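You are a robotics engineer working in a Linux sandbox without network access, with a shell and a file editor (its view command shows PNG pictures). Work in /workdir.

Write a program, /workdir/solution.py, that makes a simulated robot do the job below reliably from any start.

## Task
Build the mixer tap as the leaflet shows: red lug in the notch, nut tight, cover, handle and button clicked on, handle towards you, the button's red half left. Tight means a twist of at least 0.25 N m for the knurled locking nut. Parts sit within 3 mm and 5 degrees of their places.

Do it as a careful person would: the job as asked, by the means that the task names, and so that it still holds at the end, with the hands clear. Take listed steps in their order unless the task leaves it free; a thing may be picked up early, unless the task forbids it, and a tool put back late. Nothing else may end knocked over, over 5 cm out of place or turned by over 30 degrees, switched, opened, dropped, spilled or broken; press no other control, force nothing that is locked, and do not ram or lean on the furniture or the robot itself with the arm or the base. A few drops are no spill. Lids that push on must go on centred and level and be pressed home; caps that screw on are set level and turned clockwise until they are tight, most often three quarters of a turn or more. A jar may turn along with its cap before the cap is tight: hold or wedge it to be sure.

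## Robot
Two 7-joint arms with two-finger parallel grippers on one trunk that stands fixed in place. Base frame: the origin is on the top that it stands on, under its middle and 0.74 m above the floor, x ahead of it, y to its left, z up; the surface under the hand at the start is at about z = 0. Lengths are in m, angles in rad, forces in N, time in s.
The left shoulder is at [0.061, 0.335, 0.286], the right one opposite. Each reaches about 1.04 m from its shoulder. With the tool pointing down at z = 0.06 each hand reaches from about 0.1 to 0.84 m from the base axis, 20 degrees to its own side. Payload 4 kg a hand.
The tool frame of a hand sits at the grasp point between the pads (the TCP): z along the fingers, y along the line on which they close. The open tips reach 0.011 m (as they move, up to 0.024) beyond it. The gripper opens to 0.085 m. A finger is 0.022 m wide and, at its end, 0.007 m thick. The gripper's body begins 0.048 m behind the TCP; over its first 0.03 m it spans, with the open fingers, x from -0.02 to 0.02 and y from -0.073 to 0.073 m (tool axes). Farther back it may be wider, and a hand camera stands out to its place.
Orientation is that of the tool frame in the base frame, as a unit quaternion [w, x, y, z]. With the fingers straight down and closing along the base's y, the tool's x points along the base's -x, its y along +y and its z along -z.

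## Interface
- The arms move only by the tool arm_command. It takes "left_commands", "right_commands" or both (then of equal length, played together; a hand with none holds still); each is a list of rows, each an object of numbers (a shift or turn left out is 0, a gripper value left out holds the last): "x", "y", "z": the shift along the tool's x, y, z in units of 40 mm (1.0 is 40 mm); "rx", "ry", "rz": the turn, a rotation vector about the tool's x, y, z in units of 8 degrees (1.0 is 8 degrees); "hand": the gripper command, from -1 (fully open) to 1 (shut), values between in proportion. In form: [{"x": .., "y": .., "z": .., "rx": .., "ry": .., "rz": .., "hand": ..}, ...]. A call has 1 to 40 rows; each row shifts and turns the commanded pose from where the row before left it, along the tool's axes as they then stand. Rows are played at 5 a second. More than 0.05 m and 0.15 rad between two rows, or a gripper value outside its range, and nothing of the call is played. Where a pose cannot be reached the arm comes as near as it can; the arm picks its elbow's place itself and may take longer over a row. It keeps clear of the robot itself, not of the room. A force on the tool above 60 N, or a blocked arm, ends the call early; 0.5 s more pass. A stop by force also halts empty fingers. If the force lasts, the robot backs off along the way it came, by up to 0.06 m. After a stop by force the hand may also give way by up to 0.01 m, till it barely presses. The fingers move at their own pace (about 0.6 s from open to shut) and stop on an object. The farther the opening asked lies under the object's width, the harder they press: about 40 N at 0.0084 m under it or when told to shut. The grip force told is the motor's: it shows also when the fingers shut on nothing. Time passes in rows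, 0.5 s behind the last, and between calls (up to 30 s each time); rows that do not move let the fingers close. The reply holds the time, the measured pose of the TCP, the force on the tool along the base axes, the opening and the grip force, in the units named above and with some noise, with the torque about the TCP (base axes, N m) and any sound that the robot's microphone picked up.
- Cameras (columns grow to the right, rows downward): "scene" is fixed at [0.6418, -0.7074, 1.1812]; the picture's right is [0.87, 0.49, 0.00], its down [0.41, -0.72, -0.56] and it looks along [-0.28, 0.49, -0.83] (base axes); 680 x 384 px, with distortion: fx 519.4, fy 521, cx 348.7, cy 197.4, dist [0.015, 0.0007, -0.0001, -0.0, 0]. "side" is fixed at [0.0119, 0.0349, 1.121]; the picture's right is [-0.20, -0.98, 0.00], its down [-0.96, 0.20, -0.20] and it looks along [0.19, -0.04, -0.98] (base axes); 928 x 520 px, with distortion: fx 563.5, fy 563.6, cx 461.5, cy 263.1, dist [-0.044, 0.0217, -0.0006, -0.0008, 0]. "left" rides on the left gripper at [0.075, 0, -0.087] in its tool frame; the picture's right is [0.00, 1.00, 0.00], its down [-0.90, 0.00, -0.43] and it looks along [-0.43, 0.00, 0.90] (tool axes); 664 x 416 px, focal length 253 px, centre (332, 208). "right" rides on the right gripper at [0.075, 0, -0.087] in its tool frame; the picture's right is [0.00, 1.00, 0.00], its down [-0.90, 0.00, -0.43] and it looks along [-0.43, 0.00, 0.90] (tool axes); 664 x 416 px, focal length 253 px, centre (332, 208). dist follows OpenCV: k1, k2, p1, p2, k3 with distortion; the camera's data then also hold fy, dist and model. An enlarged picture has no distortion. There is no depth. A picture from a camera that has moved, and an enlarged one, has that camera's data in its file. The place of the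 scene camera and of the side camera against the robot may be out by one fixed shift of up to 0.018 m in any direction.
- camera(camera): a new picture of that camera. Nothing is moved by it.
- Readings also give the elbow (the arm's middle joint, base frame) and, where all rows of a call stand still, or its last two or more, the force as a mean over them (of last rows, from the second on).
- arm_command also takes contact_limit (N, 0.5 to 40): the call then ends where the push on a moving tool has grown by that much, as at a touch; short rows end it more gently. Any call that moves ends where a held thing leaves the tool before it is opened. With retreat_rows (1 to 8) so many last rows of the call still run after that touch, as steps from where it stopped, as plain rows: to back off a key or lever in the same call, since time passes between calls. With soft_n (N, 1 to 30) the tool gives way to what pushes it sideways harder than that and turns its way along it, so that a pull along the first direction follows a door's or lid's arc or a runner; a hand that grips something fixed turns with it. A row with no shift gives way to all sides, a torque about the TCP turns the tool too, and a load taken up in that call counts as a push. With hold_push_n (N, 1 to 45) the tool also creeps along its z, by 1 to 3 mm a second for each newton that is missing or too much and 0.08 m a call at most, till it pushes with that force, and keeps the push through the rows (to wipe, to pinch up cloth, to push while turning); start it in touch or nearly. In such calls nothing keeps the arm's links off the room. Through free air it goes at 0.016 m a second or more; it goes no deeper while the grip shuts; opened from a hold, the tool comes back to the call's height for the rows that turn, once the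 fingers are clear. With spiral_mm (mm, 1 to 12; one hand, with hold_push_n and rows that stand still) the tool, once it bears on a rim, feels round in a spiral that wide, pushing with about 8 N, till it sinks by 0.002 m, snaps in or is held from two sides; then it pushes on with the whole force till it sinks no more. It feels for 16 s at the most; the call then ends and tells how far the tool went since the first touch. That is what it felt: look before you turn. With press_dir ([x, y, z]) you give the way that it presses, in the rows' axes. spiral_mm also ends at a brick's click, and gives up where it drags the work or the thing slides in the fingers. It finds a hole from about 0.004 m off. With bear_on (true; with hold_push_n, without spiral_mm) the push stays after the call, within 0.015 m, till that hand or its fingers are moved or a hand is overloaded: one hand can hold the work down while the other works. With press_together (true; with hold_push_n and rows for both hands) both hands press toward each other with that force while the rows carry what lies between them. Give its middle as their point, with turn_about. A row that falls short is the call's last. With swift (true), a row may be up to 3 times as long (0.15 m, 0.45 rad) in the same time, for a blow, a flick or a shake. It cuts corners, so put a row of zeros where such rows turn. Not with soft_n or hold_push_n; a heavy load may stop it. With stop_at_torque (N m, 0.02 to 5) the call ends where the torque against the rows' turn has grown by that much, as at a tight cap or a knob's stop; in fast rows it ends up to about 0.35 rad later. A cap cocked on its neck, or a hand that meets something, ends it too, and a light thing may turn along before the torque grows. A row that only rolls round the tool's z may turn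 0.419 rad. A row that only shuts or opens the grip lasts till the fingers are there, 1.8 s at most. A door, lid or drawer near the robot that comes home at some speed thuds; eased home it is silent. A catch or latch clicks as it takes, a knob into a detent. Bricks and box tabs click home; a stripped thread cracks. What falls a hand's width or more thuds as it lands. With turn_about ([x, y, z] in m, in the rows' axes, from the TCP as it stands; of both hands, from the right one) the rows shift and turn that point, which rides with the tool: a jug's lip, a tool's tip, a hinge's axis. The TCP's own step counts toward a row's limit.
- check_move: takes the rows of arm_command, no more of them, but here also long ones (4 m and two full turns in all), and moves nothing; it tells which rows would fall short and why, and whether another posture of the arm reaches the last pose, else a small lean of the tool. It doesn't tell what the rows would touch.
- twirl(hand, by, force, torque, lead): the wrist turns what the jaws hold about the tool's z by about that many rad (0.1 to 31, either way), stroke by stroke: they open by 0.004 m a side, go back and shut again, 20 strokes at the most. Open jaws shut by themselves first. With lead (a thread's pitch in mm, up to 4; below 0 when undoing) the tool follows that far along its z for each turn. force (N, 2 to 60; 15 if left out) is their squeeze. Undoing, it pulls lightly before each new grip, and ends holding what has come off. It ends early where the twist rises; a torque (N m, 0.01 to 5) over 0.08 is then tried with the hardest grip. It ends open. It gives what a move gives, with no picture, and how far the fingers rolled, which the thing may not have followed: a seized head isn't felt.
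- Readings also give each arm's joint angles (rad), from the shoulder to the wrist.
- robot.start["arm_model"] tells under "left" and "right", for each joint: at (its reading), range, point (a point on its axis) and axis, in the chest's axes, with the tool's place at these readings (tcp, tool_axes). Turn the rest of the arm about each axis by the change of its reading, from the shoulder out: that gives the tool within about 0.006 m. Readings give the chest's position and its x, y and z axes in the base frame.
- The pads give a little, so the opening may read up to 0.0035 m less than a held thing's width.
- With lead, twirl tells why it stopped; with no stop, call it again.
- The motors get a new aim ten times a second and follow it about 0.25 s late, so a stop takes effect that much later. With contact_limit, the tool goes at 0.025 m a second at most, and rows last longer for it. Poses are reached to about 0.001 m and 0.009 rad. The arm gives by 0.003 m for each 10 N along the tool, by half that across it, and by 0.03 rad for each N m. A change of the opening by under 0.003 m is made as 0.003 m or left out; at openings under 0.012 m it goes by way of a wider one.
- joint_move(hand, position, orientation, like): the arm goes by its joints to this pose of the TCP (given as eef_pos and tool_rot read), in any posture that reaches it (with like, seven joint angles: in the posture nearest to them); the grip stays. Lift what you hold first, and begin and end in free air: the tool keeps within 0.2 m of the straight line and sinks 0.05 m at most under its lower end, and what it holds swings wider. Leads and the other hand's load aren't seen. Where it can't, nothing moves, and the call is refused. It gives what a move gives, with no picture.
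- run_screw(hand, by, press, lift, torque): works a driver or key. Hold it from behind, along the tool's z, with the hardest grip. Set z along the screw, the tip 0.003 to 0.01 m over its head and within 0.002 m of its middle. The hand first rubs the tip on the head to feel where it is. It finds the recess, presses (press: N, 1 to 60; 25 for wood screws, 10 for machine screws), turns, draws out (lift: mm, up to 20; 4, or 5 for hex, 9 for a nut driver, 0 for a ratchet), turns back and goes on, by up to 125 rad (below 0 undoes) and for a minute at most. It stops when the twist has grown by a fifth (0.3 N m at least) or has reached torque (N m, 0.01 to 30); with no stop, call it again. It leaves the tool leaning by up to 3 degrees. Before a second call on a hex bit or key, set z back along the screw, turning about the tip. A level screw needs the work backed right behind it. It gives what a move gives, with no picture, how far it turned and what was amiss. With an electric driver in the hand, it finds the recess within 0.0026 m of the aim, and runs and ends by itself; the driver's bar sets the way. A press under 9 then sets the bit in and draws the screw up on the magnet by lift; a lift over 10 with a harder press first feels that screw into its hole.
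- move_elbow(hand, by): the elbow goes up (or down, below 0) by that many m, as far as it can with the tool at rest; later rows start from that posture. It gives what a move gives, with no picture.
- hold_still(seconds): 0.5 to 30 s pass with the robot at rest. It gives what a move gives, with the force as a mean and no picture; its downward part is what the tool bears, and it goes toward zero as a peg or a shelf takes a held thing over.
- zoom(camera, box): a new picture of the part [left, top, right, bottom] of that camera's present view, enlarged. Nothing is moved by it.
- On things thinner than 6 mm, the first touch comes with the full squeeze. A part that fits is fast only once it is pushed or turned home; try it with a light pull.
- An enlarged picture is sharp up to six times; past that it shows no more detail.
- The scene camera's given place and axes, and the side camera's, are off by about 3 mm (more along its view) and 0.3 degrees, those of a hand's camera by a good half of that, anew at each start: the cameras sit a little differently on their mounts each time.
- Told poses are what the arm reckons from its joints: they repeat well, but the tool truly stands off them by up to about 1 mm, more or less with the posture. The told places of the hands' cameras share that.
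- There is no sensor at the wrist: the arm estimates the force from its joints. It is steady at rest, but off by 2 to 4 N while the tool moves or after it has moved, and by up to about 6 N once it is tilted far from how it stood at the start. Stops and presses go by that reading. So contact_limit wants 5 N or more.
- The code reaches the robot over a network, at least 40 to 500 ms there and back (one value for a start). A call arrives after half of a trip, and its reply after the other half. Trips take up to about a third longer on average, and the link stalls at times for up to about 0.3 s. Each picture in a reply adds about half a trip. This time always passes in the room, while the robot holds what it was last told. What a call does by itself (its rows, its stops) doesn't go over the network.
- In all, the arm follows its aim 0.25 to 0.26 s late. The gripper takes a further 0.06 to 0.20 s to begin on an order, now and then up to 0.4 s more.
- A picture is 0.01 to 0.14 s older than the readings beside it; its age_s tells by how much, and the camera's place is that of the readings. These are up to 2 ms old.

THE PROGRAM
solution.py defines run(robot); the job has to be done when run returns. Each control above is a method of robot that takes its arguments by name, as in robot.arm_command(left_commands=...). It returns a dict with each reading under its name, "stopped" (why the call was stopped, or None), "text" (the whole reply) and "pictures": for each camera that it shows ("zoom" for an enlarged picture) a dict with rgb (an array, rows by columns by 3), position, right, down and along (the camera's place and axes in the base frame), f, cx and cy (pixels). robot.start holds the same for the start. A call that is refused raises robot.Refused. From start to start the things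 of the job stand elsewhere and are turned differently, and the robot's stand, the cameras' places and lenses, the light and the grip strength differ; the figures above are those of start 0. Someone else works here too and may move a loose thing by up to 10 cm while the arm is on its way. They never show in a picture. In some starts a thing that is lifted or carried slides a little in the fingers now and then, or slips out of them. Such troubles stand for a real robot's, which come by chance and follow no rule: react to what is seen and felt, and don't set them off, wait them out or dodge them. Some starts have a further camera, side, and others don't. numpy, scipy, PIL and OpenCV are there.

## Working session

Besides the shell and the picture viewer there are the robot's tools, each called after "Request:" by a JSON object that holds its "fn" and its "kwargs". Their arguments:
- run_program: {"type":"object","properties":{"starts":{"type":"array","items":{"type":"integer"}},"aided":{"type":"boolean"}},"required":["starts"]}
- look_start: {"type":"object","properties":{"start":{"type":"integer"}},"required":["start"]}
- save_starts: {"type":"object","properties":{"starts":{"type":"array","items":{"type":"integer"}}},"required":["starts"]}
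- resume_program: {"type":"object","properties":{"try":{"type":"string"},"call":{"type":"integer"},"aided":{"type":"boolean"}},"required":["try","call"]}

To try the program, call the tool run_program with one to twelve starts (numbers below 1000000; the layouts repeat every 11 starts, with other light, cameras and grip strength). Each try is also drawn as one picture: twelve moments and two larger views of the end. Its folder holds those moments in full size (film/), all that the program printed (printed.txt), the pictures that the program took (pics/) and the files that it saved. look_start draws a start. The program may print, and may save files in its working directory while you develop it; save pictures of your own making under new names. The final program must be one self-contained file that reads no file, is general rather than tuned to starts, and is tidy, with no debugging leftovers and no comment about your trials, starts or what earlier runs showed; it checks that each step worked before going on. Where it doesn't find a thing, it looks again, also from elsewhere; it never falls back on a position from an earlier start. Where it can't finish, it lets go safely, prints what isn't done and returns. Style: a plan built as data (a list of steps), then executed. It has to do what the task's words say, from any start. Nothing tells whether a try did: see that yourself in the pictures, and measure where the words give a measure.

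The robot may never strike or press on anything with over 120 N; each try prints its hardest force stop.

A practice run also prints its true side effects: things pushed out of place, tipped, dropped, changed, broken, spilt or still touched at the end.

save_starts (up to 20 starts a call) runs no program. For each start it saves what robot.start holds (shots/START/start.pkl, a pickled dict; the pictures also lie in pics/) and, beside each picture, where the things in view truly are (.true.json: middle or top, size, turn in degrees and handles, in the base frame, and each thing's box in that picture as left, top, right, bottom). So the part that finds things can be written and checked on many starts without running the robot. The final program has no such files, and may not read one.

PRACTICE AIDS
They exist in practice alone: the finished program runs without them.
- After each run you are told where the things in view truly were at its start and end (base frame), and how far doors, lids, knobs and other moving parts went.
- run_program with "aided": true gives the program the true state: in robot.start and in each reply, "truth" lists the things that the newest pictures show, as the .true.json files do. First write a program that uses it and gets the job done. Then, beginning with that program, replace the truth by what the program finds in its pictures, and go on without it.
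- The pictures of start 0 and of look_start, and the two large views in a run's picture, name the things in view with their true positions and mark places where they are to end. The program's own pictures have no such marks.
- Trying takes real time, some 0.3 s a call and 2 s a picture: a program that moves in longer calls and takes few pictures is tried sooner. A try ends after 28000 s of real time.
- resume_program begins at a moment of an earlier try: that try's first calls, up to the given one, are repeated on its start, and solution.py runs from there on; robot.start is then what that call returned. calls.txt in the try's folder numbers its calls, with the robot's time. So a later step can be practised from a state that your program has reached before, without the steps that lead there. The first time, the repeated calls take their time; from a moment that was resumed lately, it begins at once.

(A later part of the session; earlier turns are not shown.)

```bash
cd /workdir && cat src/50_room.py src/60_mover.py src/70_scout.py
```

```text
# ---------------------------------------------------------------- the room, and routes through it

def pillar(place, radius, low, high, direction=0.0, reach=(0.0, 0.0)):
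    """An upright cylinder; reach draws it out along and across the direction, into a box with round corners."""
    return [place[0], place[1], (low + high) / 2, radius, (high - low) / 2, direction, *reach]


def pillars_of(spheres):
    spheres = np.reshape(spheres, (-1, 4))
    return np.column_stack([spheres, 0.8 * spheres[:, 3], np.zeros((len(spheres), 3))])


MAST = np.array([pillar((0, 0), 0.05, 0, 0.08), pillar((-0.1, 0), 0.07, 0.76, 0.9),
                 pillar((-0.016, 0), 0.012, 0.075, 0.11, reach=(0.076, 0.016))]
                + [pillar((-0.266 * (z - 0.1), 0), 0.027, z - 0.02, z + 0.02) for z in np.arange(0.12, 0.74, 0.04)])


def beside(places, obstacle):
    """How far the places are from a pillar, seen from above."""
    x, y, _, radius, _, direction, length, width = obstacle
    local = (places[..., :2] - (x, y)) @ spin(2, direction)[:2, :2]
    return np.hypot(np.maximum(np.abs(local[..., 0]) - length, 0), np.maximum(np.abs(local[..., 1]) - width, 0)) - radius


def gaps(spheres, pillars):
    """The clearance of each ball from the nearest pillar."""
    nearest = np.full(spheres.shape[:-1], np.inf)
    for obstacle in pillars:
        aside, above = beside(spheres, obstacle), np.abs(spheres[..., 2] - obstacle[2]) - obstacle[4]
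        outside = np.hypot(np.maximum(aside, 0), np.maximum(above, 0))
        nearest = np.minimum(nearest, outside + np.minimum(np.maximum(aside, above), 0))
    return nearest - spheres[..., 3]


def crowding(spheres, clearances, margin=0.008):
    """A cost for balls that come near something; it is about 1 for each that touches."""
    return (np.maximum(1 - clearances / (margin + 0.5 * spheres[..., 3]), 0) ** 2).sum(-1)


def hindrance(spheres, pillars, margin=0.008):
    clearances = gaps(spheres, pillars)
    return np.where(clearances.min(-1) > -2 * MM, crowding(spheres, clearances, margin), np.inf)


class Room:
    """How high unknown things may stand: wherever a camera saw bare table, its line of sight was free."""
    CELL, CORNER, SHAPE = 5 * MM, np.array([-0.4, -0.85]), (260, 360)
    LEVELS = np.array([0.0, 0.02, 0.04, 0.07, 0.11, 0.16, 0.22])

    def __init__(self):
        self.cells = self.CORNER + self.CELL * np.moveaxis(np.indices(self.SHAPE), 0, -1)
        self.free = np.zeros(self.LEVELS.shape + self.SHAPE, bool)
        self.known = np.zeros(self.SHAPE, bool)
        self.distances = np.zeros(self.free.shape, np.float32)

    def add(self, view):
        bare = cv2.morphologyEx((view.bare > 0.5).astype(np.uint8), cv2.MORPH_OPEN, np.ones((3, 3)))
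        for index, level in enumerate(self.LEVELS):
            self.free[index:] |= view.sample(bare, view.project(balls(self.cells, level))) > 0

    def leave_out(self, pillars):
        """Works out the distances to unknown things, which are all but these."""
        for obstacle in pillars:
            self.known |= beside(self.cells, obstacle) < 12 * MM
        for index, free in enumerate(self.free):
            self.distances[index] = self.CELL * cv2.distanceTransform(np.uint8(self.known | free), cv2.DIST_L2, 3)

    def cell(self, places):
        return np.clip(np.round((places[..., :2] - self.CORNER) / self.CELL).astype(int), 0, np.array(self.SHAPE) - 1)

    def gaps(self, spheres):
        cell = self.cell(spheres)
        level = np.maximum(np.searchsorted(self.LEVELS, spheres[..., 2] - 0.7 * spheres[..., 3]) - 1, 0)
        return self.distances[level, cell[..., 0], cell[..., 1]] - spheres[..., 3]

    def doubt(self, spheres):
        """A cost for balls in or near space that was never seen to be free; high up, only walls can be there."""
        near = np.clip(1 - self.gaps(spheres) / (0.008 + 0.5 * spheres[..., 3]), 0, 2) ** 2
        return (near * np.where(spheres[..., 2] > 0.28, 0.03, 0.25)).sum(-1)


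@dataclass
class Route:
    """Tool poses that one arm can pass through in straight lines, and its joint angles there."""
    arm: Arm
    poses: np.ndarray
    joints: np.ndarray
    cost: float
    choice: int


def routes(arm, poses, hand, pillars, room, bias=0.0, cargo=NO_BALLS, start=None):
    """Rates choices of pose sequences (choices by poses by 4 by 4); returns the feasible ones, best first."""
    start = arm.joints if start is None else start
    joints, slack = (np.stack(values) for values in zip(*(arm.solve(poses, swivel) for swivel in SWIVELS)))
    feasible = (slack.min(-1) > 0.04) & (np.abs(np.diff(joints, axis=2)).max((2, 3), initial=0) < 2)
    cost = np.where(feasible, 4 * np.maximum(0.35 - slack.min(-1), 0) + 0.8 * SWIVELS[:, None] ** 2 + bias, np.inf)
    cost += 0.06 * np.abs(joints[:, :, 0] - start).max(-1)
    cost[feasible] += hindrance(arm.link_balls(joints[feasible]), pillars).max(-1, initial=0)
    joints, cost = joints[cost.argmin(0), np.arange(len(poses))], cost.min(0)
    feasible = np.isfinite(cost)
    spheres = carried_balls(poses[feasible], np.vstack([hand, cargo]))
    cost[feasible] += (hindrance(spheres, pillars) + room.doubt(spheres)).max(-1, initial=0)
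    if len(cargo):
        swings = arm.chain(np.linspace(start, joints[feasible, 0], 16, axis=1))[2]
        cost[feasible] += hindrance(carried_balls(swings, cargo), pillars, margin=0.03).max(-1, initial=0)
    return [Route(arm, poses[choice], joints[choice], cost[choice], choice)
            for choice in np.argsort(cost) if np.isfinite(cost[choice])]


def hands_down(places, yaws, pitches=0.0):
    places, yaws, pitches = np.broadcast_arrays(places, np.asarray(yaws)[..., None], np.asarray(pitches)[..., None])
    return np.array([hand_down(*each) for each in zip(places, yaws[:, 0], pitches[:, 0])])


# ---------------------------------------------------------------- moving about

CARRY_HEIGHT, PARK_HEIGHT = 0.29, 0.37
YAWS = np.arange(0, 360, 15) * DEG


class Mover:
    """Takes either arm to a place, with the other one out of its way."""

    def __init__(self, robot):
        self.robot, readings = robot, dict(robot.start)
        self.arms = [Arm(robot, name, readings) for name in ("left", "right")]
        self.worker, self.room = self.arms[0], Room()
        self.frame_parts = np.vstack([MAST] + [
            [pillar(arm.shoulder, 0.05, 0, 0.2), pillar(arm.shoulder, 0.065, 0.2, 0.34),
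             pillar(arm.shoulder - [0.025, 0, 0], 0.04, 0, 0.12)] for arm in self.arms])
        for arm in self.arms:
            self.room.add(View.of(robot.start["pictures"][arm.name], arm.mount, arm.gain))
        self.room.leave_out(self.frame_parts)

    def other(self, arm):
        return self.arms[arm is self.arms[0]]

    def rise(self, arm, height=CARRY_HEIGHT):
        for _ in range(2):
            if arm.aim[2, 3] < height - 0.005:
                arm.line(arm.overhead(arm.aim, height), step=0.025)

    def make_way(self, arm, joints):
        """Parks the other arm if it is near this one at any of these joint angles."""
        spheres = arm.all_balls(joints)
        idle, busy = self.other(arm), pillars_of(spheres[spheres[..., 3] > 5 * MM])
        if gaps(idle.all_balls(idle.joints), busy).min() > 0.05:
            return
        self.rise(idle)
        radius, azimuth, turn = grid((0.17, 0.23, 0.3), np.arange(-120, 121, 20) * DEG, YAWS[::3])
        places = idle.shoulder * [1, 1, 0] + np.column_stack([radius * np.cos(azimuth), radius * np.sin(azimuth),
                                                              np.full(len(radius), PARK_HEIGHT)])
        poses, hand = hands_down(places, azimuth + turn)[:, None], hand_balls(idle.opening)
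        nearness = hindrance(carried_balls(poses[:, 0], hand), busy, margin=0.1)
        for route in routes(idle, poses, hand, np.vstack([self.frame_parts, busy]), self.room, nearness)[:12]:
            if idle.swing(route.poses[0], route.joints[0]):
                return

    def go(self, route):
        """Swings the arm to the route's first pose; tells whether it is there and can go on from there."""
        arm = route.arm
        self.rise(arm)
        self.make_way(arm, np.vstack([np.linspace(arm.joints, route.joints[0], 6)[1:], route.joints[1:]]))
        if "no clear posture" in arm.check(route.poses[-1:]) or not arm.swing(route.poses[0], route.joints[0]):
            return False
        return apart(arm.pose, route.poses[0])[0] < 0.005 and "fall short" not in arm.check(route.poses)

    def take(self, choices):
        """Follows the first of the routes that the robot accepts up to its first pose."""
        for route in sorted(choices, key=lambda choice: choice.cost)[:30]:
            if self.go(route):
                self.worker = route.arm
                return route
        raise Setback("no way there is clear")


# ---------------------------------------------------------------- knowing where things are

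STATIONS = (((0.25, -0.14), 180), ((0.25, -0.14), 0), ((0.27, 0.26), 180), ((0.27, 0.26), 0))
MORE_STATIONS = (((0.2, 0.45), 0), ((0.12, 0.17), 0), ((0.12, -0.17), 0), ((0.25, -0.45), 0), ((0.25, 0.05), 90),
                 ((0.25, 0.05), -90), ((0.42, 0.45), 180), ((0.42, -0.35), 180), ((0.38, 0.05), 180),
                 ((0.0, 0.17), 90), ((0.0, -0.17), -90), ((0.1, 0.55), -90), ((0.1, -0.55), 90))
STATION_HEIGHT = 0.36


@dataclass(frozen=True, eq=False)
class Seat:
    """Where a part goes: the heights of its underside (mm) as it meets the tap and when home, and its turn."""
    kind: Kind
    meets: float
    home: float
    turn: float = 0
    press: float = 45       # the opening of the fingers when their tips press it down

    def on(self, tap):
        return raised(tap @ turned(self.turn * DEG), self.home * MM)


@dataclass(eq=False)
class Part:
    seat: Seat
    kind: Kind
    pose: np.ndarray = None         # None while it is held or lost
    last_place: np.ndarray = None
    mounted: bool = False
    clicked: bool = False
    covered: bool = False           # by the parts above it

    @property
    def name(self):
        return self.kind.name

    def lose(self, place):
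        self.pose, self.last_place, self.mounted = None, place, False

    def pillars(self):
        if self.pose is None:
            return np.zeros((0, 8))
        ends = carried(self.pose, [(0, 0, 0), (0, 0, self.kind.height * MM)])
        radius = self.kind.radius * MM + np.linalg.norm(np.diff(ends[:, :2], axis=0)) / 2
        return np.vstack([pillar(ends.mean(0), radius, *np.sort(ends[:, 2])),
                          pillars_of(carried_balls(self.pose, self.kind.limb_balls))])


class Scout(Mover):
    """Finds the tap and the parts."""

    def __init__(self, robot, seats):
        super().__init__(robot)
        self.parts, self.tap = {seat: Part(seat, seat.kind) for seat in seats}, None

    def loose(self):
        return [part for part in self.parts.values() if not part.mounted]

    def pillars(self, but=None, stack=True):
        """The robot's frame, the tap and the parts; without the stack, only the limbs of what is mounted."""
        pillars = [self.frame_parts]
        if self.tap is not None:
            pillars.append(pillar(self.tap[:3, 3], 3 * MM, 0, 0.03, heading(self.tap), (0.052, 0.072)))
            pillars += [pillar(self.tap[:3, 3], BODY.radius * MM, 0, BODY.height * MM)] * stack
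        pillars += [part.pillars()[int(part.mounted and not stack):] for part in self.parts.values() if part is not but]
        return np.vstack(pillars)

    def look_down(self, place, yaw):
        """A view from above at a station, by whichever arm gets there best."""
        dx, dy, turn = grid((0, -0.04, 0.04), (0, -0.04, 0.04), np.array([0, -15, 15, -40, 40]) * DEG)
        poses = hands_down(np.column_stack([place[0] + dx, place[1] + dy, np.full(len(dx), STATION_HEIGHT)]),
                           yaw * DEG + turn)[:, None]
        arm = self.take(route for arm in self.arms for route in routes(
            arm, poses, hand_balls(FULL_OPENING), self.frame_parts, self.room, 10 * np.hypot(dx, dy) + 2 * np.abs(turn))).arm
        if arm.opening < FULL_OPENING - 5 * MM:
            arm.set_opening(FULL_OPENING)
        wide = arm.picture()
        self.room.add(wide)
        return View.from_above([wide] + arm.tiles())

    def search(self, stations, wanted, least=1):
        """Looks from one station after another, till the wanted parts are found; notes all loose parts that it sees."""
        found = []
        for index, station in enumerate(stations):
            try:
                view = self.look_down(*station)
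            except Setback:
                continue
            names = [part.name for part in self.loose()] + [BODY.name] * (self.tap is None)
            found += [each for each in sightings(view, names) if not self.through_tap(each)]
            self.note(agreed(found, names), view)
            self.room.leave_out(self.pillars())
            if index + 1 >= least and self.tap is not None and all(part.pose is not None for part in wanted):
                return
        raise Missing("not found: " + (", ".join(part.name for part in wanted if part.pose is None) or BODY.name))

    def through_tap(self, sighting):
        return (self.tap is not None and sighting.kind is not BODY
                and sighting.miss(carried(self.tap, bar((0, 0, 0.06), (0, 0, 0.12)))) < 15 * MM)

    def note(self, seen, view):
        unseen = self.loose()
        for sighting in seen:
            if sighting.kind is BODY:
                self.tap = self.facing_robot(sighting.pose, view)
                continue
            part = min((part for part in unseen if part.name == sighting.kind.name),
                       key=lambda part: 0.04 if part.pose is None else apart(part.pose, sighting.pose)[0])
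            part.kind, part.pose = sighting.kind, sighting.pose
            unseen.remove(part)

    @staticmethod
    def facing_robot(pose, view):
        """The tap's frame, its x square to the block's long side and towards the robot: the side of the notch."""
        guesses = [pose @ turned(angle * DEG) for angle in range(0, 180, 2)]
        block, _ = refine(view, BLOCK, scan(view, BLOCK, guesses, 5 * MM), (2 * MM, 2 * MM, MM, 1e-4, 1e-4, 0.05))
        towards = np.arctan2(-pose[1, 3], -pose[0, 3])
        angle = towards + wrapped(heading(block) - towards, np.pi)
        return frame(pose[:3, 3] * [1, 1, 0], spin(2, angle))

    def survey(self):
        self.search(STATIONS + MORE_STATIONS, self.loose(), len(STATIONS))

    def find_again(self, part):
        place = part.last_place[:2]
        towards = np.arctan2(place[1], place[0]) / DEG
        others = sorted(STATIONS + MORE_STATIONS, key=lambda station: np.linalg.norm(station[0] - place))
        self.search([(place, towards), (place, towards + 180), *others], [part])

    def measure_body(self):
        for arm in self.arms:
            self.calibrate(arm)
        self.tap[:3, 3] = np.mean([arm.tap[:3, 3] for arm in self.arms], axis=0)

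    def calibrate(self, arm):
        """Looks at the body's rim from several sides, to learn how the camera sits and where the arm finds the tap."""
        tour = ((0, CARRY_HEIGHT), (0, 0.15), (55, 0.2), (110, 0.15), (110, 0.25))
        poses = np.array([[hand_down(self.tap[:3, 3] + UP * height, yaw + turn * DEG) for turn, height in tour]
                          for yaw in YAWS])
        route = self.take(routes(arm, poses, hand_balls(FULL_OPENING), self.pillars(), self.room))
        arm.mount, body, cameras, rims, blocks = np.zeros(6), self.tap, [], [], []
        for pose in route.poses:
            arm.move(pose)
            view = arm.zoom(carried(body, BODY.top)[0], 0.036)
            body, quality = sighted(view, BODY, body, 10 * MM)
            if quality > 0.35:
                cameras.append(view.pose)
                rims.append(np.linalg.solve(view.pose, body @ np.append(BODY.top, 1))[:3])
        if len(rims) < 4:
            raise Setback("the rim of the tap body isn't clear to see")
        rims, cameras = np.array(rims), np.array(cameras)

        def misfit(guess):
            errors = (carried(cameras @ twist(guess[:6]), rims[:, None])[:, 0] - guess[6:]) / (0.002 * rims[:, 2:])
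            return np.hstack([errors.ravel(), guess[:3] / (2 * MM), guess[3:6] / 0.003, (guess[8] - BODY.top[2]) / MM])

        fit = least_squares(misfit, np.append(np.zeros(6), self.tap[:3, 3] + BODY.top), x_scale=MM, loss="soft_l1")
        arm.mount, arm.tap = fit.x[:6], frame(fit.x[6:] - BODY.top, self.tap[:3, :3])

    def look_closely(self, arm, part):
        """Renews the part's pose from a close picture; tells whether it lies as it was thought to."""
        before, lay = part.pose, part.kind
        view = arm.zoom(carried(before, lay.top)[0], 0.1 if lay.limb else (lay.radius + 22) * MM)
        flat = before @ np.linalg.inv(lay.stance)
        best = max((lying(view, kind, flat @ kind.stance, 14 * MM) for kind in KINDS if kind.name == lay.name),
                   key=lambda each: each.score)
        if best.score < 0.3:
            part.lose(before[:3, 3])
            return False
        part.kind, part.pose = best.kind, best.pose
        if not lay.marks and abs(wrapped(heading(best.pose) - heading(before))) > np.pi / 2:
            part.pose = part.pose @ turned(np.pi)
        distance, angle = apart(before, part.pose)
        return best.kind is lay and distance < 16 * MM and angle < 14 * DEG

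    @staticmethod
    def still_there(arm, part):
        view = arm.zoom(carried(part.pose, part.kind.top)[0], (part.kind.radius + 22) * MM)
        return refine(view, part.kind.outline, part.pose, (MM, MM, MM, 0.01, 0.01, 0.01))[1] > 0.25

    def stand_over(self, tips, opening, bias=0.0, yaws=YAWS, aside=np.zeros(3)):
        """Sets a hand upright on the tap's axis, or aside from it, with its finger tips at this height."""
        choices = []
        for arm in self.arms:
            tools = hands_down(arm.tap[:3, 3] + aside + UP * (tips + tip_reach(opening)), yaws)
            choices += routes(arm, np.stack([at_least(tools, CARRY_HEIGHT), tools], axis=1), hand_balls(opening),
                              self.pillars(stack=False), self.room, bias + 0.5 * (arm is not self.worker))
        route = self.take(choices)
        route.arm.set_opening(opening)
        route.arm.move(raised(route.poses[1], 0.02))
        route.arm.settle(route.poses[1])
        return route.arm

    def inspect(self, part, from_elsewhere=False):
        """Finds a part on the tap; returns by how much it stands above its seat (mm) and is turned from it (degrees)."""
        seat, arm = part.seat, self.worker
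        stack = [each.seat.home + each.kind.height for each in self.parts.values() if each.mounted and part.covered]
        above = max(seat.home + seat.kind.height, BODY.height, *stack) * MM + 0.05
        travel = (seat.meets - seat.home) * MM
        self.rise(arm, above)
        if arm.opening < 50 * MM:
            arm.set_opening(FULL_OPENING)
        for view_number in range(3):
            if view_number or from_elsewhere:
                arm = self.stand_over(above, FULL_OPENING, 3 * (np.abs(wrapped(YAWS - heading(arm.aim))) < 1))
            expected = seat.on(arm.tap)
            view = arm.zoom(carried(raised(expected, 0.6 * travel), seat.kind.top)[0], 0.09 if seat.kind.limb else 0.05)
            pose, quality = (swivelled(view, seat.kind, expected) if part.covered
                             else seated(view, seat.kind, expected, travel + 8 * MM))
            excess = (pose[2, 3] - expected[2, 3]) / MM
            if quality > 0.4 and excess > -2.8:
                part.pose, part.mounted = pose, True
                return excess, wrapped(heading(pose) - heading(expected)) / DEG * bool(seat.kind.marks)
        part.lose(self.tap[:3, 3])
        raise Setback(f"the {part.name} isn't to be seen on the tap")
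```

```bash
cd /workdir && cat src/80_hands.py src/85_job.py src/90_plan.py
```

```text
# ---------------------------------------------------------------- taking parts and putting them down

SQUEEZE = 12 * MM
LOOK_BACK, HOVER = 70 * MM, 12 * MM
LOWEST_TCP = 0.09       # below this the palm would meet the top of the tap body


@dataclass
class Load:
    """A part in a hand; held is its pose in the tool frame."""
    arm: Arm
    part: Part
    grip: Grip
    held: np.ndarray
    offers: int = 0

    @property
    def pose(self):
        return self.arm.pose @ self.held

    @property
    def tips(self):
        """The height of the fingers' lowest corner in the part's frame, in mm."""
        corners = [(x * MM, 0, tip_reach(self.grip.width * MM)) for x in (-11, 11)]
        return carried(np.linalg.inv(self.held), corners)[:, 2].min() / MM

    def tool(self, poses):
        return poses @ np.linalg.inv(self.held)


class Handler(Scout):
    """Picks parts up, carries them and lets go of them."""

    def __init__(self, robot, seats):
        super().__init__(robot, seats)
        self.load = None

    def ways_on(self, arm, part, held, turns, start=None):
        """Routes that bring a held part onto the tap at one of the turns: from high above it to its lowest."""
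        seat = part.seat
        tools = np.array([arm.tap @ turned(turn) for turn in turns]) @ np.linalg.inv(held)
        lowest = at_least(raised(tools, seat.home * MM), LOWEST_TCP)
        hover = raised(tools, seat.meets * MM + HOVER)
        poses = np.stack([at_least(raised(hover, 0.04), CARRY_HEIGHT), hover, lowest], axis=1)
        return routes(arm, poses, hand_balls(part.kind.grip.opening), self.pillars(but=part, stack=False), self.room,
                      cargo=carried_balls(held, part.kind.limb_balls), start=start)

    def grasps(self, part):
        """Routes to the part, rated by how well the arm can then also bring it to its seat."""
        grip = part.kind.grip
        grips, leans = grip.poses()
        tools = part.pose @ grips
        look = tools @ frame((0, 0, -LOOK_BACK))
        turns = [part.seat.turn * DEG] if part.kind.marks else YAWS[::4]
        hand, pillars = hand_balls(grip.opening), self.pillars(but=part)
        for arm in self.arms:
            poses = np.stack([arm.overhead(look, CARRY_HEIGHT), look, tools, arm.overhead(tools, CARRY_HEIGHT)], axis=1)
            for route in routes(arm, poses, hand, pillars, self.room, grip.lean_cost * np.abs(leans))[:24]:
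                for onward in self.ways_on(arm, part, np.linalg.inv(grips[route.choice]), turns, route.joints[-1])[:1]:
                    yield replace(route, cost=route.cost + onward.cost)

    def fetch(self, part):
        for _ in range(4):
            if part.pose is None:
                self.find_again(part)
            route = self.take(self.grasps(part))
            load = Load(route.arm, part, part.kind.grip, np.linalg.solve(route.poses[2], part.pose))
            load.arm.set_opening(load.grip.opening)
            load.arm.move(route.poses[1])
            if self.look_closely(load.arm, part):
                back = min(0.045, (part.kind.height - load.grip.tips + 4) * MM)
                load.arm.settle(load.tool(part.pose) @ frame((0, 0, -back)))
                if self.still_there(load.arm, part):
                    return self.grasp(load)
        raise Setback(f"the {part.name} isn't where it was seen")

    def grasp(self, load):
        arm, part, grip = load.arm, load.part, load.grip
        goal = load.tool(part.pose)
        arm.line(raised(goal, -4 * MM * grip.felt), step=(2 if grip.felt else 4) * MM, contact_limit=6)
        if arm.pose[2, 3] > goal[2, 3] + 2.5 * MM:
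            raise Setback(f"the fingers met something on their way to the {part.name}")
        arm.set_opening(grip.width * MM - SQUEEZE)
        load.held = np.linalg.solve(arm.pose, part.pose)
        self.load, part.pose = load, None
        arm.loaded, arm.cargo = True, carried_balls(load.held, part.kind.limb_balls)
        self.feel_hold()
        arm.line(raised(arm.aim, 0.035), step=8 * MM)
        self.feel_hold()

    def feel_hold(self):
        """Checks by the opening that the part is between the fingers."""
        if not -4.5 * MM < self.load.arm.opening - self.load.grip.width * MM < 3 * MM:
            raise Dropped(f"the {self.load.part.name} isn't in the fingers")

    def look_at_load(self):
        """Renews the part's pose in the hand; returns by how much it had shifted."""
        self.feel_hold()
        load, kind = self.load, self.load.part.seat.kind
        view = load.arm.zoom(carried(load.pose, kind.top)[0], (kind.radius + (24 if kind.limb else 12)) * MM)
        pose, quality = gripped(view, kind, load.pose, load.arm.pose)
        shift = apart(pose, load.pose)[0]
        if quality < 0.35:
            raise Setback(f"the {kind.name} isn't clear to see in the fingers")
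        load.held = np.linalg.solve(load.arm.pose, pose)
        return shift

    def let_go(self, mounted):
        load, self.load = self.load, None
        load.arm.loaded, load.arm.cargo = False, NO_BALLS
        load.part.pose, load.part.mounted = load.part.seat.on(load.arm.tap) if mounted else load.pose, mounted
        load.arm.set_opening(load.grip.opening)

    def set_down(self, reserved=NO_BALLS):
        """Sets the load on bare table, with room for the fingers all round, and away from the reserved balls."""
        load, kind = self.load, self.load.part.seat.kind
        arm, pillars = load.arm, np.vstack([self.pillars(), pillars_of(reserved)])
        dx, dy, turn = grid(*[np.arange(-0.3, 0.31, 0.03)] * 2, YAWS[::4])
        spots = np.column_stack([load.pose[0, 3] + dx, load.pose[1, 3] + dy, np.zeros(len(dx))])
        space = np.minimum(self.room.gaps(balls(spots, 0)), np.min([beside(spots, each) for each in pillars], axis=0))
        chosen = np.flatnonzero(space > kind.radius * MM + 0.035)
        tools = load.tool(np.array([frame(spots[index]) @ turned(turn[index]) @ kind.stance for index in chosen]))
        bias = 4 * np.hypot(dx, dy)[chosen] + 25 * np.maximum(0.1 - space[chosen], 0)
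        route = self.take(routes(arm, np.stack([arm.overhead(tools, CARRY_HEIGHT), tools], axis=1),
                                 hand_balls(load.grip.opening), pillars, self.room, bias, arm.cargo))
        arm.move(raised(route.poses[1], 0.02), step=0.025)
        arm.line(raised(route.poses[1], -6 * MM), step=2 * MM, contact_limit=6)
        load.part.kind = kind
        self.let_go(mounted=False)
        load.part.pose = route.poses[1] @ load.held
        arm.line(arm.aim @ frame((0, 0, -0.04)))

    def recover(self, setback):
        """After a setback: notes where a dropped part left the hand, and regrips one that didn't go on twice."""
        load = self.load
        if load and isinstance(setback, Dropped):
            over_tap = np.linalg.norm((load.pose - self.tap)[:2, 3]) < 0.015
            self.let_go(mounted=over_tap)
            if not over_tap:
                load.part.lose(load.pose[:3, 3])
        elif load and load.offers > 1:
            self.set_down()


# ---------------------------------------------------------------- building the tap

TIGHT, THREAD_PITCH, THREAD_START = 0.45, 1.5, 114
CLICK_FORCE = 38


class Job(Handler):
    """The steps of the plan; each may be called again after a setback."""

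    def offer(self, part):
        """Brings the part to just above where it meets the tap; returns its place there at height zero."""
        if self.load is None:
            self.fetch(part)
        load, seat = self.load, part.seat
        load.offers += 1
        turns = [seat.turn * DEG] if seat.kind.marks else YAWS
        route = self.take(self.ways_on(load.arm, part, load.held, turns))
        self.feel_hold()
        place = load.arm.tap @ turned(turns[route.choice])
        load.arm.move(raised(route.poses[1], 5 * MM), step=0.025)
        for _ in range(3):
            shift = self.look_at_load()
            load.arm.settle(load.tool(raised(place, (seat.meets + 5) * MM)))
            if shift < 2 * MM:
                break
        return place

    def lower(self, place, height, force, step=2 * MM):
        """Lowers the load to the height (mm) or till it meets this force; returns the height that it came to."""
        load = self.load
        load.arm.line(load.tool(raised(place, height * MM)), step=step, contact_limit=force)
        return (load.pose[2, 3] - place[2, 3]) / MM

    def enter(self, place, height, slack):
        """Lowers the load to within slack of the height (mm); where it bears on a rim, feels for the way in."""
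        load = self.load
        if self.lower(place, height - 2, 7) > height + slack:
            load.arm.feel_round(7)
            reached = load.pose[2, 3] - place[2, 3]
            if reached / MM > height + slack:
                raise Setback(f"the {load.part.name} doesn't go on")
            load.held = np.linalg.solve(load.arm.pose, raised(place, reached))

    def confirm(self, part, height=2.5, turn=3.5):
        """Checks that the part is within this height (mm) and turn (degrees) of its seat, by a second look if need be."""
        for from_elsewhere in False, True:
            excess, twisted = self.inspect(part, from_elsewhere)
            if excess < height and abs(twisted) < turn:
                return
        raise Setback(f"the {part.name} sits {excess:.0f} mm high and {twisted:.0f} degrees round")

    def press(self, part, force):
        """Presses the part down with the finger tips, from where it was last seen."""
        seat = part.seat
        face = seat.kind.height * MM
        arm = self.stand_over(part.pose[2, 3] + face + seat.kind.radius * MM * tilt(part.pose) + 5 * MM, seat.press * MM)
        deepest = seat.home * MM + face + tip_reach(seat.press * MM) - 19 * MM
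        arm.line(raised(arm.aim, max(deepest, LOWEST_TCP) - arm.aim[2, 3]), step=MM, contact_limit=force)

    def turn_home(self, part):
        """Looks at a mounted part and turns it to its heading; returns by how much it stands above its seat."""
        excess, twisted = self.inspect(part)
        if abs(twisted) > 2:
            grip = part.seat.kind.steering or part.seat.kind.grip
            arm = self.stand_over(part.pose[2, 3] + (grip.tips + 1) * MM, grip.opening,
                                  yaws=heading(part.pose) + np.array(grip.turns) * DEG,
                                  aside=spin(2, heading(part.pose))[:, 0] * grip.ahead * MM)
            arm.set_opening(grip.width * MM - 2 * MM)
            arm.line(arm.tap @ turned(-twisted * DEG) @ np.linalg.solve(arm.tap, arm.aim), step=8 * MM)
            arm.set_opening(grip.opening)
            self.confirm(part, height=np.inf)
        return excess

    def unhook(self, part):
        """Pushes the high side of a ring off the body's rim, with the backs of the fingers."""
        arm = self.stand_over((BODY.height + 1) * MM, 0, yaws=np.arctan2(*part.pose[1::-1, 2]) + np.array([90, -90]) * DEG)
        arm.set_opening(26 * MM)

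    def tamp(self, part):
        """Presses down a ring that hangs on the tube. Below the fingers' reach, the next ring takes it along."""
        allowed = max(3, LOWEST_TCP / MM - 14 - part.seat.home - part.kind.height)
        excess = self.turn_home(part)
        if part.pose[2, 3] + BODY.radius * MM * np.tan(tilt(part.pose)) > (BODY.height - 1.5) * MM:
            self.unhook(part)
            excess = self.turn_home(part)
        if excess > allowed:
            self.press(part, 15)
            self.confirm(part, allowed)

    def drop_on(self, part):
        """For the ring that is held by its wall: its free side is dipped over the rim and drawn against the tube,
        which brings the held side clear of the rim. Let go, it slides down."""
        if not part.mounted:
            place, arm = self.offer(part), self.load.arm
            outward = unit((arm.pose - place)[:3, 3] * [1, 1, 0])
            dipped = Rotation.from_rotvec(np.cross(outward, UP) * 7 * DEG).as_matrix() @ place[:3, :3]
            place = frame(place[:3, 3] - 0.3 * MM * outward, dipped)
            arm.move(self.load.tool(raised(place, (part.seat.meets + 4) * MM)))
            self.lower(place, part.seat.meets - 4, 6, MM)
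            arm.line(frame(4 * MM * outward) @ arm.aim, step=0.5 * MM, contact_limit=6)
            self.let_go(mounted=True)
        self.tamp(part)

    def slide_on(self, part):
        if not part.mounted:
            place, load, seat = self.offer(part), self.load, part.seat
            deepest = max(seat.home + (1.5 - load.tips if load.tips < -1 else -2),
                          (LOWEST_TCP - load.tool(place)[2, 3]) / MM)
            self.enter(place, np.clip(deepest + 2, seat.meets - 7, seat.meets - 3.5), 2)
            if deepest < seat.meets - 12:
                self.lower(place, deepest, 12, 4 * MM)
            self.let_go(mounted=True)
        self.tamp(part)

    def clear_below(self, spout):
        """Puts aside the parts that would be out of reach under the mounted spout."""
        limb = carried_balls(spout.seat.on(self.tap), spout.kind.limb_balls)
        if self.load:
            self.set_down(limb)
        for part in self.loose():
            if part is not spout and part.pose is None:
                self.find_again(part)
            if part is not spout and np.linalg.norm(limb[:, :2] - part.pose[:2, 3], axis=1).min() < 0.065:
                self.fetch(part)
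                self.set_down(limb)

    def key_in(self, part):
        """For the cartridge: where its lug lands on the rim, it is tried a little to either side."""
        if not part.mounted:
            place, seat = self.offer(part), part.seat
            self.enter(place, seat.meets - 10, 3)
            for turn in (0, 4, -4, 8, -8):
                self.load.arm.move(self.load.tool(raised(place @ turned(turn * DEG), (seat.home + 12) * MM)), step=4 * MM)
                if self.lower(place @ turned(turn * DEG), seat.home - 3, 8) < seat.home + 3.5:
                    break
            else:
                raise Setback("the lug doesn't find the notch")
            self.let_go(mounted=True)
        self.confirm(part)

    def screw_on(self, part):
        if not part.mounted:
            self.enter(self.offer(part), THREAD_START - 2, 5)
            self.let_go(mounted=True)
        excess, _ = self.inspect(part)
        arm = self.stand_over((part.seat.home + excess + NUT.grip.tips) * MM, NUT.grip.opening)
        stopped = arm.twirl(45, THREAD_PITCH, TIGHT)
        self.confirm(part, height=1.8)
        if "torque asked" not in (stopped or ""):
            raise Setback(f"the nut isn't tight: {stopped or 'it keeps turning'}")

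    def click_on(self, part):
        seat, clicks = part.seat, sum(arm.clicks for arm in self.arms)
        if not part.mounted:
            self.enter(self.offer(part), seat.home, 4.5)
            self.let_go(mounted=True)
        self.turn_home(part)
        self.press(part, CLICK_FORCE)
        part.clicked |= sum(arm.clicks for arm in self.arms) > clicks
        self.confirm(part)
        if not part.clicked:
            raise Setback(f"the {part.name} didn't click")

    def straighten(self, spout):
        """The spout swivels, and the nut may have taken it along."""
        spout.covered = True
        self.turn_home(spout)

    def withdraw(self):
        if self.load:
            self.set_down()
        for arm in self.arms:
            self.rise(arm)


# ---------------------------------------------------------------- the plan

@dataclass(frozen=True)
class Step:
    goal: str
    action: object
    seat: Seat = None


SPOUT_SEAT = Seat(SPOUT, 118, 51.5)
PLAN = [
    Step("parts found", Job.survey),
    Step("tap body measured", Job.measure_body),
    Step("gasket on the body", Job.drop_on, Seat(GASKET, 118, 30)),
    Step("plinth ring on the gasket", Job.slide_on, Seat(PLINTH, 118, 34)),
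    Step("lower slide ring on", Job.slide_on, Seat(SLIDE, 118, 47)),
    Step("room made for the spout", Job.clear_below, SPOUT_SEAT),
    Step("spout on", Job.slide_on, SPOUT_SEAT),
    Step("upper slide ring on", Job.slide_on, Seat(SLIDE, 118, 101.5)),
    Step("cartridge in, its red lug in the notch", Job.key_in, Seat(CARTRIDGE, 118, 80)),
    Step("nut tight", Job.screw_on, Seat(NUT, 140, 108)),
    Step("spout towards the robot", Job.straighten, SPOUT_SEAT),
    Step("dome cover clicked on", Job.click_on, Seat(DOME, 135, 108, press=34)),
    Step("handle clicked on, towards the robot", Job.click_on, Seat(HANDLE, 152, 135.5, press=0)),
    Step("button clicked on, red half left", Job.click_on, Seat(BUTTON, 165, 157.3, -90, press=0)),
    Step("hands clear", Job.withdraw),
]
ATTEMPTS = 10


def achieve(job, step):
    """Tries the step till its checks pass; tells whether they did."""
    setback = None
    for _ in range(ATTEMPTS):
        try:
            if setback:
                job.recover(setback)
            step.action(job, *([job.parts[step.seat]] if step.seat else []))
            return True
        except Setback as trouble:
            setback = trouble
            print(f"{step.goal}: {trouble}")
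            if isinstance(trouble, Missing):
                break
    return False


def run(robot):
    job = Job(robot, [step.seat for step in PLAN if step.seat])
    for index, step in enumerate(PLAN):
        if not achieve(job, step):
            left = PLAN[index:-1] if achieve(job, PLAN[-1]) else PLAN[index:]
            print("Not done: " + "; ".join(step.goal for step in left))
            return
    print("The tap is built.")
```

```bash
cd /workdir && cat dev/hooks.py dev/dbg.py mk.sh build.sh dev/sum.sh dev/lib.py dev/off.py; tail -32 runs/035_start40/log.txt; tail -30 runs/035_start43/log.txt
```

```text
# ---- development hooks
import functools, os
_N=[0];_JOB=[None];_TRUTH={};_CALLS=[0]
import builtins
def _log(*a):
    with open('log.txt','a') as f: builtins.print(*a,file=f)
def print(*a): _log('!!',*a);builtins.print(*a,flush=True)
def _wrapfit(name):
    f=globals()[name]
    @functools.wraps(f)
    def g(view,kind,guess,*a,**k):
        r=f(view,kind,guess,*a,**k)
        if view.size[0]>1000: return r
        P,q=(r.pose,r.score) if isinstance(r,Sighting) else r
        _N[0]+=1;nm=f"f{_N[0]:03d}_{name}_{kind.name.split()[0]}"
        im=show(view,[(kind.outline,P)]);cv2.imwrite(nm+'.jpg',im,[1,90])
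        job=_JOB[0];arm=min(job.arms,key=lambda a:np.linalg.norm((a.pose@CAMERA)[:3,3]-view.eye))
        pickle.dump(dict(rgb=np.clip(view.rgb,0,255).astype(np.uint8),pose=view.pose,f=view.f,centre=view.centre,kind=KINDS.index(kind),guess=guess,args=a,fit=P,q=q,tool=arm.pose,opening=arm.opening),open(nm+'.pkl','wb'))
        _log(f"    {nm} q {q:.2f} {ps(P)} | d {np.round((P[:3,3]-guess[:3,3])*1000,1)} {apart(P,guess)[1]/DEG:.1f}deg")
        return r
    globals()[name]=g
for _n in ('lying','sighted','gripped','seated','swivelled'): _wrapfit(_n)
class _Rb:
    def __init__(s,r): s._r=r
    def __getattr__(s,k):
        f=getattr(s._r,k)
        if not callable(f) or k=='Refused': return f
        def g(**a):
            _CALLS[0]+=1
            try: r=f(**a)
            except s._r.Refused as e:
                _log('    REFUSED',k,e);raise
            if k=='check_move' and 'short' in r['text'] and len(list(a.values())[0])>1: _log('    CHECK',r['text'][:200])
            if k in('arm_command','joint_move','twirl','hold_still'):
                n=a.get('hand') or ('left' if 'left_commands' in a else 'right')
                ex=" ".join(l for l in r["text"].split("\n") if not l.startswith(("left_","right_","time_s","chest","left joints","right joints"))).strip().replace("the force on the tool changed by as much as was asked; the commanded pose now lies on the row's line, as far along as the tool got","TOUCH")
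                o={x:y for x,y in a.items() if x not in('left_commands','right_commands','hand','position','orientation','like')}
                rows=a.get(n+'_commands',[]);hand=[round(x['hand'],2) for x in rows if 'hand' in x]
                if VERBOSE or r['stopped'] or 'sound' in ex or o:
                    _log(f"   #{_CALLS[0]} t{r['time_s']:.0f} {n[0]} {k[:5]}{len(rows)} {o or ''}{hand or ''} p{np.round(np.array(r[n+'_eef_pos'])*1000,1)} F{np.round(r[n+'_force'],1)} w{r[n+'_gripper_width']*1000:.1f} {ex[:300]}")
            return r
        return g
VERBOSE=True
def _wrapm(cls,name,post=None):
    f=getattr(cls,name)
    @functools.wraps(f)
    def g(self,*a,**k):
        r=f(self,*a,**k)
        post(self,r,*a)
        return r
    setattr(cls,name,g)
def _desc(T):
    z=T[:3,2];return f"yaw {heading(T)/DEG:.0f} lean {np.arccos(-z[2])/DEG:.0f}"
_wrapm(Mover,'take',lambda s,r,*a:_log(f"  take {r.arm.name} cost {r.cost:.2f} {_desc(r.poses[-1])} swivel {r.joints[0][2]:.2f}"))
_wrapm(Scout,'calibrate',lambda s,r,arm:_log('  calib',arm.name,np.round(arm.mount*1000,1),ps(arm.tap)))
_wrapm(Job,'lower',lambda s,r,*a:_log(f'  lower to {a[1]:.1f} -> {r:.1f}'))
_wrapm(Scout,'search',lambda s,r,*a:_log('  search:',ps(s.tap),'\n'+'\n'.join(f"      {p.kind.name} {p.kind.rise} {ps(p.pose) if p.pose is not None else None}" for p in s.loose())))
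def _still(arm,part):
    view = arm.zoom(carried(part.pose, part.kind.top)[0], (part.kind.radius + 22) * MM)
    P,q=refine(view, part.kind.outline, part.pose, (MM, MM, MM, 0.01, 0.01, 0.01))
    _N[0]+=1;nm=f"f{_N[0]:03d}_still_{part.name.split()[0]}";cv2.imwrite(nm+'.jpg',show(view,[(part.kind.outline,P)]),[1,85])
    _log(f"    {nm} q {q:.2f} d {np.round((P[:3,3]-part.pose[:3,3])*1000,1)}");return q>0.25
Scout.still_there=staticmethod(_still)
_achieve=achieve
_wrapm(Scout,'inspect',lambda s,r,p,*a:_log(f'  inspect {p.name} {r[0]:.1f} mm {r[1]:.1f} deg'))
def _state(job):
    return dict(tap=job.tap,parts=[(KINDS.index(p.kind),p.pose,p.last_place,p.mounted,p.clicked) for p in job.parts.values()],
        arms=[(a.mount,a.tap,a.gain) for a in job.arms],worker=job.arms.index(job.worker),room=(job.room.free,job.room.known),start={k:job.robot.start[k] for k in('arm_model','pictures')})
def achieve(job,step):
    _JOB[0]=job;i=PLAN.index(step)
    if RESUME and i<RESUME[1]: return True
    if RESUME and i==RESUME[1]:
        st=_ST[0];job.tap=st['tap'];job.worker=job.arms[st['worker']]
        for p,(k,*r) in zip(job.parts.values(),st['parts']): p.kind=KINDS[k];p.pose,p.last_place,p.mounted,p.clicked=r
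        for a,x in zip(job.arms,st['arms']): a.mount,a.tap,a.gain=x
        job.room.free,job.room.known=st['room'];job.room.leave_out(job.pillars())
    if RESUME and i==RESUME[1]: TWEAK(job)
    import gzip;pickle.dump(_state(job),gzip.open(f'state{i}.pkl','wb',1))
    _log(f"=== {i} {step.goal} (call {_CALLS[0]}, t {job.arms[0].readings['time_s']:.0f}, real {time.time()-_T0:.0f})")
    if STOP is not None and i>=STOP: return True
    return _achieve(job,step)
_run=run;_ST=[None];_T0=time.time()
RESUME=None;STOP=None;TWEAK=lambda job:None
def run(robot):
    if RESUME:
        import gzip;_ST[0]=pickle.load(gzip.open(f'/workdir/{RESUME[0]}/state{RESUME[1]}.pkl','rb'));robot.start.update(_ST[0]['start'])
    _run(_Rb(robot))
START=int(os.getcwd().rsplit('start',1)[-1]) if 'start' in os.getcwd() else 0
LAYOUT={0:'033_start33',1:'031_start23',2:'031_start24',3:'033_start36',4:'033_start37',5:'033_start38',6:'033_start39',7:'027_start7',8:'027_start8',9:'027_start9',10:'031_start21'}
def quick_survey(job):
    import gzip;st=pickle.load(gzip.open(f'/workdir/runs/{LAYOUT[START%11]}/state1.pkl','rb'));job.tap=st['tap']
    for p,(k,*r) in zip(job.parts.values(),st['parts']): p.kind=KINDS[k];p.pose,p.last_place,p.mounted,p.clicked=r
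    job.room.free,job.room.known=st['room'];job.room.leave_out(job.pillars())
def quick(): PLAN[0]=Step('quick',quick_survey)

# ---- development helpers
import pickle, time, sys
np.set_printoptions(precision=4, suppress=True, linewidth=200)
def show(view, items, name=None, scale=1):
    im = cv2.resize(np.clip(view.rgb[..., ::-1],0,255).astype(np.uint8), None, fx=scale, fy=scale, interpolation=cv2.INTER_CUBIC)
    for outline, pose, *bl in items:
        for u in (view.trace(outline, pose, *bl)[1] + .5) * scale - .5:
            cv2.circle(im, tuple(np.round(u * 16).astype(int)), 14, (255, 0, 255), -1, cv2.LINE_AA, 4)
    if name: cv2.imwrite(name + '.png', im)
    return im
def ps(T):
    return f"xyz {np.round(T[:3,3]*1000,2)} head {heading(T)/DEG:.1f} z {np.round(T[:3,2]/DEG,1)[:2]}"
def load_view(path, mount=np.zeros(6)):
    import json
    p = json.load(open(path[:-4] + '.json')); p['rgb'] = cv2.imread(path)[..., ::-1].copy()
    return View.of(p, mount, np.ones(3))
#!/bin/bash
# dev build; extra python lines as arguments
cd /workdir; cat src/[1-9]*.py dev/dbg.py dev/hooks.py > solution.py; for l in "$@"; do echo "$l" >> solution.py; done; python3 -m py_compile solution.py && rm -rf __pycache__; python3 -m pyflakes solution.py 2>/dev/null | head
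#!/bin/bash
# usage: build.sh files...  -> solution.py
cd /workdir; cat "$@" > solution.py; python3 -m py_compile solution.py && rm -rf __pycache__
#!/bin/bash
# short view of a run's log
for r in "$@"; do echo "##### $r"; grep -v "^   #\|^      \|^  take\|^    f0.._sighted" $r/log.txt | cut -c1-150 | awk '/^    f/{printf "%s:%s ", $1,$3; next} {print}' ; done
import os
_src=''.join(open('/workdir/'+f).read() for f in os.environ.get('SRC','src/10_head.py src/15_colour.py src/20_vision.py src/30_parts.py src/40_arm.py src/50_room.py dev/dbg.py').split())
exec(compile(_src,'lib','exec'))
import glob
def survey(n):
    f=sorted(glob.glob(f'/workdir/runs/*_start{n}/survey.pkl'))[-1]
    d=pickle.load(open(f,'rb'));out=[]
    for i in range(4):
        name,pics=d[i]
        g=colour_gain(pics[0]['rgb'],np.ones(3))
        out.append([View.of(p,np.zeros(6),g) for p in pics])
    return d['truth'],out
NAMES={'base gasket':'gasket','plinth ring':'plinth ring','slide ring':'slide ring','swivel spout':'spout','valve cartridge':'cartridge','knurled locking nut':'nut','dome cover':'dome cover','tap handle':'handle','hot and cold button':'button'}
def true_poses(tr):
    out=[]
    for t in (tr.values() if isinstance(tr,dict) else tr):
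        if t['name'] not in NAMES: continue
        k=[k for k in KINDS if k.name==NAMES[t['name']]][0];c=np.array(t['centre'],float);y=t['yaw']*DEG
        if k is SPOUT:
            R=spin(2,y-90*DEG)@spin(1,(12.3 if t['tilt']>6 else t['tilt'])*DEG);P=frame(c-R@[0.077,0,0.037],R)
        elif k is HANDLE:
            R=spin(2,y-90*DEG);P=frame(c-R@[0.0345,0,0.017],R)
        else:
            h=y-90*DEG if k is CARTRIDGE else y+np.pi
            P=frame([c[0],c[1],t['foot_top_z'][0]],spin(2,h))
        if not any(k2 is k and apart(P,P2)[0]<0.02 for k2,P2 in out): out.append((k,P))
    return out
def fitfile(pattern):
    f=sorted(glob.glob(pattern))[0];d=pickle.load(open(f,'rb'))
    d['view']=View(d['rgb'].astype(np.float32),d['pose'],d['f'],d['centre']);d['name']=f;return d
import os,glob,gzip
os.environ['SRC']=' '.join(sorted(f[9:] for f in glob.glob('/workdir/src/[1-9]*.py')))+' dev/dbg.py'
exec(open('/workdir/dev/lib.py').read())
class Fake:
    Refused=Exception
def load_job(run,i):
    st=pickle.load(gzip.open(f'/workdir/runs/{run}/state{i}.pkl','rb'))
    r=Fake();r.start=pickle.load(open('/workdir/shots/0/start.pkl','rb'));r.start.update(st['start'])
    job=Job(r,[s.seat for s in PLAN if s.seat]);job.tap=st['tap']
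    for p,(k,*x) in zip(job.parts.values(),st['parts']): p.kind=KINDS[k];p.pose,p.last_place,p.mounted,p.clicked=x[:4]
    for a,x in zip(job.arms,st['arms']): a.mount,a.tap,a.gain=x
    job.room.free,job.room.known=st['room'];job.room.leave_out(job.pillars())
    return job
   #43 t71 r joint0  p[ 145.  -183.   370.1] F[-1.   1.9 -0.7] w85.3 
   #45 t74 l joint0  p[190.   84.6 290.1] F[3.1 2.1 1.4] w8.7 
  take left cost 0.74 yaw 30 lean 0 swivel 0.00
   #47 t77 l arm_c6  p[190.3  84.8 158.5] F[4.1 0.  0.3] w8.7 
    f014_gripped_gasket q 0.68 xyz [177.56 106.16 134.98] head -164.9 z [ 0.5 -0. ] | d [-1.6  1.6  1. ] 0.5deg
   #49 t79 l arm_c1  p[191.7  82.5 146.3] F[1.4 0.3 0.9] w8.7 
    f015_gripped_gasket q 0.70 xyz [179.17 104.34 122.12] head -164.9 z [ 0.2 -0.1] | d [-0.   0.5 -0.5] 0.3deg
   #51 t81 l arm_c1  p[191.8  82.6 146.5] F[1.7 0.2 1. ] w8.7 
!! error out/side -0.1 -0.8 held side -60
   #52 t82 l arm_c1  p[189.   85.4 149.2] F[2.1 2.5 0.2] w8.7 
   #53 t85 l arm_c9 {'contact_limit': 6} p[189.4  84.4 142.9] F[0.2 0.1 2.5] w8.7 stopped in row 9 (left hand): TOUCH
  lower to 114.0 -> 116.1
   #54 t87 l arm_c8 {'contact_limit': 6} p[190.3  84.2 142.7] F[1.5 2.  2.5] w8.7 stopped in row 8 (left hand): TOUCH
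   #55 t89 l arm_c1 [0.6] p[190.3  84.  142.9] F[1.6 0.5 1.4] w16.7 
   #56 t90 l arm_c2  p[190.   83.8 168.4] F[ 2.3 -0.7  0.6] w16.7 
   #57 t92 l arm_c1 [-1.0] p[190.   83.8 167.9] F[ 2.3 -0.7  0.7] w85.3 
    f016_seated_gasket q 0.88 xyz [179.09 103.51 108.39] head 136.0 z [-12.6  17. ] | d [-0.2 -0.5 78.7] 21.7deg
  inspect gasket 78.7 mm 0.0 deg
!! (np.float64(78.71389667047173), np.float64(0.0)) xyz [179.09 103.51 108.39] head 136.0 z [-12.6  17. ]
=== 3 plinth ring on the gasket (call 58, t 92, real 54)
=== 4 lower slide ring on (call 58, t 92, real 54)
=== 5 room made for the spout (call 58, t 92, real 54)
=== 6 spout on (call 58, t 92, real 54)
=== 7 upper slide ring on (call 58, t 92, real 54)
=== 8 cartridge in, its red lug in the notch (call 58, t 92, real 54)
=== 9 nut tight (call 58, t 92, real 55)
=== 10 spout towards the robot (call 58, t 92, real 55)
=== 11 dome cover clicked on (call 58, t 92, real 55)
=== 12 handle clicked on, towards the robot (call 58, t 92, real 55)
=== 13 button clicked on, red half left (call 58, t 92, real 55)
=== 14 hands clear (call 58, t 92, real 55)
!! The tap is built.
   #19 t29 r arm_c1  p[255.2 199.4 290.2] F[ 0.  -0.1 -1.8] w85.2 
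    f006_sighted_tap q 0.73 xyz [254.44 200.49   4.35] head -179.8 z [-0.  0.] | d [-1.   1.   4.3] 0.0deg
   #21 t31 r arm_c4  p[255. 200. 151.] F[-0.9 -0.8 -0.7] w85.2 
    f007_sighted_tap q 0.81 xyz [254.91 200.3    3.92] head -179.8 z [-0.  0.] | d [ 0.5 -0.2 -0.4] 0.0deg
   #23 t34 r arm_c7  p[255.6 200.2 200.3] F[ 0.7 -0.2 -0.3] w85.2 
    f008_sighted_tap q 0.79 xyz [254.56 199.28   4.13] head -179.8 z [-0.  0.] | d [-0.4 -1.   0.2] 0.0deg
   #25 t36 r arm_c7  p[255.3 199.3 150.1] F[-0.2 -0.9  0.8] w85.2 
    f009_sighted_tap q 0.77 xyz [255.47 198.57   4.19] head -179.8 z [-0.  0.] | d [ 0.9 -0.7  0.1] 0.0deg
   #27 t38 r arm_c3  p[255.8 199.1 249.9] F[-0.4 -1.8 -1.4] w85.2 
    f010_sighted_tap q 0.75 xyz [255.34 198.67   4.42] head -179.8 z [-0.  0.] | d [-0.1  0.1  0.2] 0.0deg
  calib right [ 0.6 -0.8  3.6 -0.6  0.6  0.2] xyz [255.73 199.68   0.54] head -179.8 z [0. 0.]
=== 2 gasket on the body (call 28, t 38, real 22)
   #30 t41 l joint0  p[268.9 585.  290.1] F[-1.   0.4 -1.2] w85.2 
  take left cost 1.29 yaw 136 lean 0 swivel 0.00
   #32 t43 l arm_c1 [0.6] p[269.9 584.9 290.2] F[-1.2  0.6 -1.4] w17.1 
   #33 t45 l arm_c6  p[269.8 584.1 108.5] F[ 0.4 -0.7  1.3] w17.1 
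    f011_lying_gasket q 0.00 xyz [255.21 556.15   0.26] head 120.5 z [ 0. -0.] | d [  1.5 -12.1   0.2] 0.0deg
    f012_lying_gasket q 0.85 xyz [254.31 561.82  14.13] head -59.5 z [-0.  0.] | d [ 0.6 -6.5  0. ] 180.0deg
   #35 t47 l arm_c4  p[270.1 578.6  46.5] F[-1.7 -1.4  0.8] w17.1 
    f013_still_gasket q 0.74 d [ 0.1 -0.  -0.5]
   #37 t49 l arm_c6 {'contact_limit': 6} p[270.6 579.1  38.1] F[-1.2 -0.6  0.4] w17.1 stopped in row 6 (left hand): TOUCH
   #38 t50 l arm_c1 [1.0] p[270.5 578.9  38.2] F[-1.2 -1.2  0.2] w8.7 
   #39 t52 l arm_c5  p[270.2 578.5  73.3] F[-0.5 -0.7  0.4] w8.7 
   #40 t54 l arm_c9  p[269.6 578.2 290.2] F[-0.6 -1.6  1. ] w8.7 
   #41 t55 r arm_c2  p[255.1 199.3 289.8] F[-0.5 -0.9 -1.9] w85.2 
   #42 t58 r joint0  p[209.4 -70.4 369.8] F[-1.8 -0.9 -0.5] w85.2 
   #44 t61 l joint0  p[346.9 399.9 290.8] F[ 0.8 -1.4 -0.6] w0.0 heard: thud stopped (left hand): the held thing left the tool; the commanded pose is now the measured one
!! gasket on the body: the part slipped out of the fingers
=== 14 hands clear (call 44, t 61, real 33)
!! Not done: gasket on the body; plinth ring on the gasket; lower slide ring on; room made for the spout; spout on; upper slide ring on; cartridge in, its red lug in the notch; nut tight; spout towards the robot; dome cover clicked on; handle clicked on, towards the robot; button clicked on, red half left
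```

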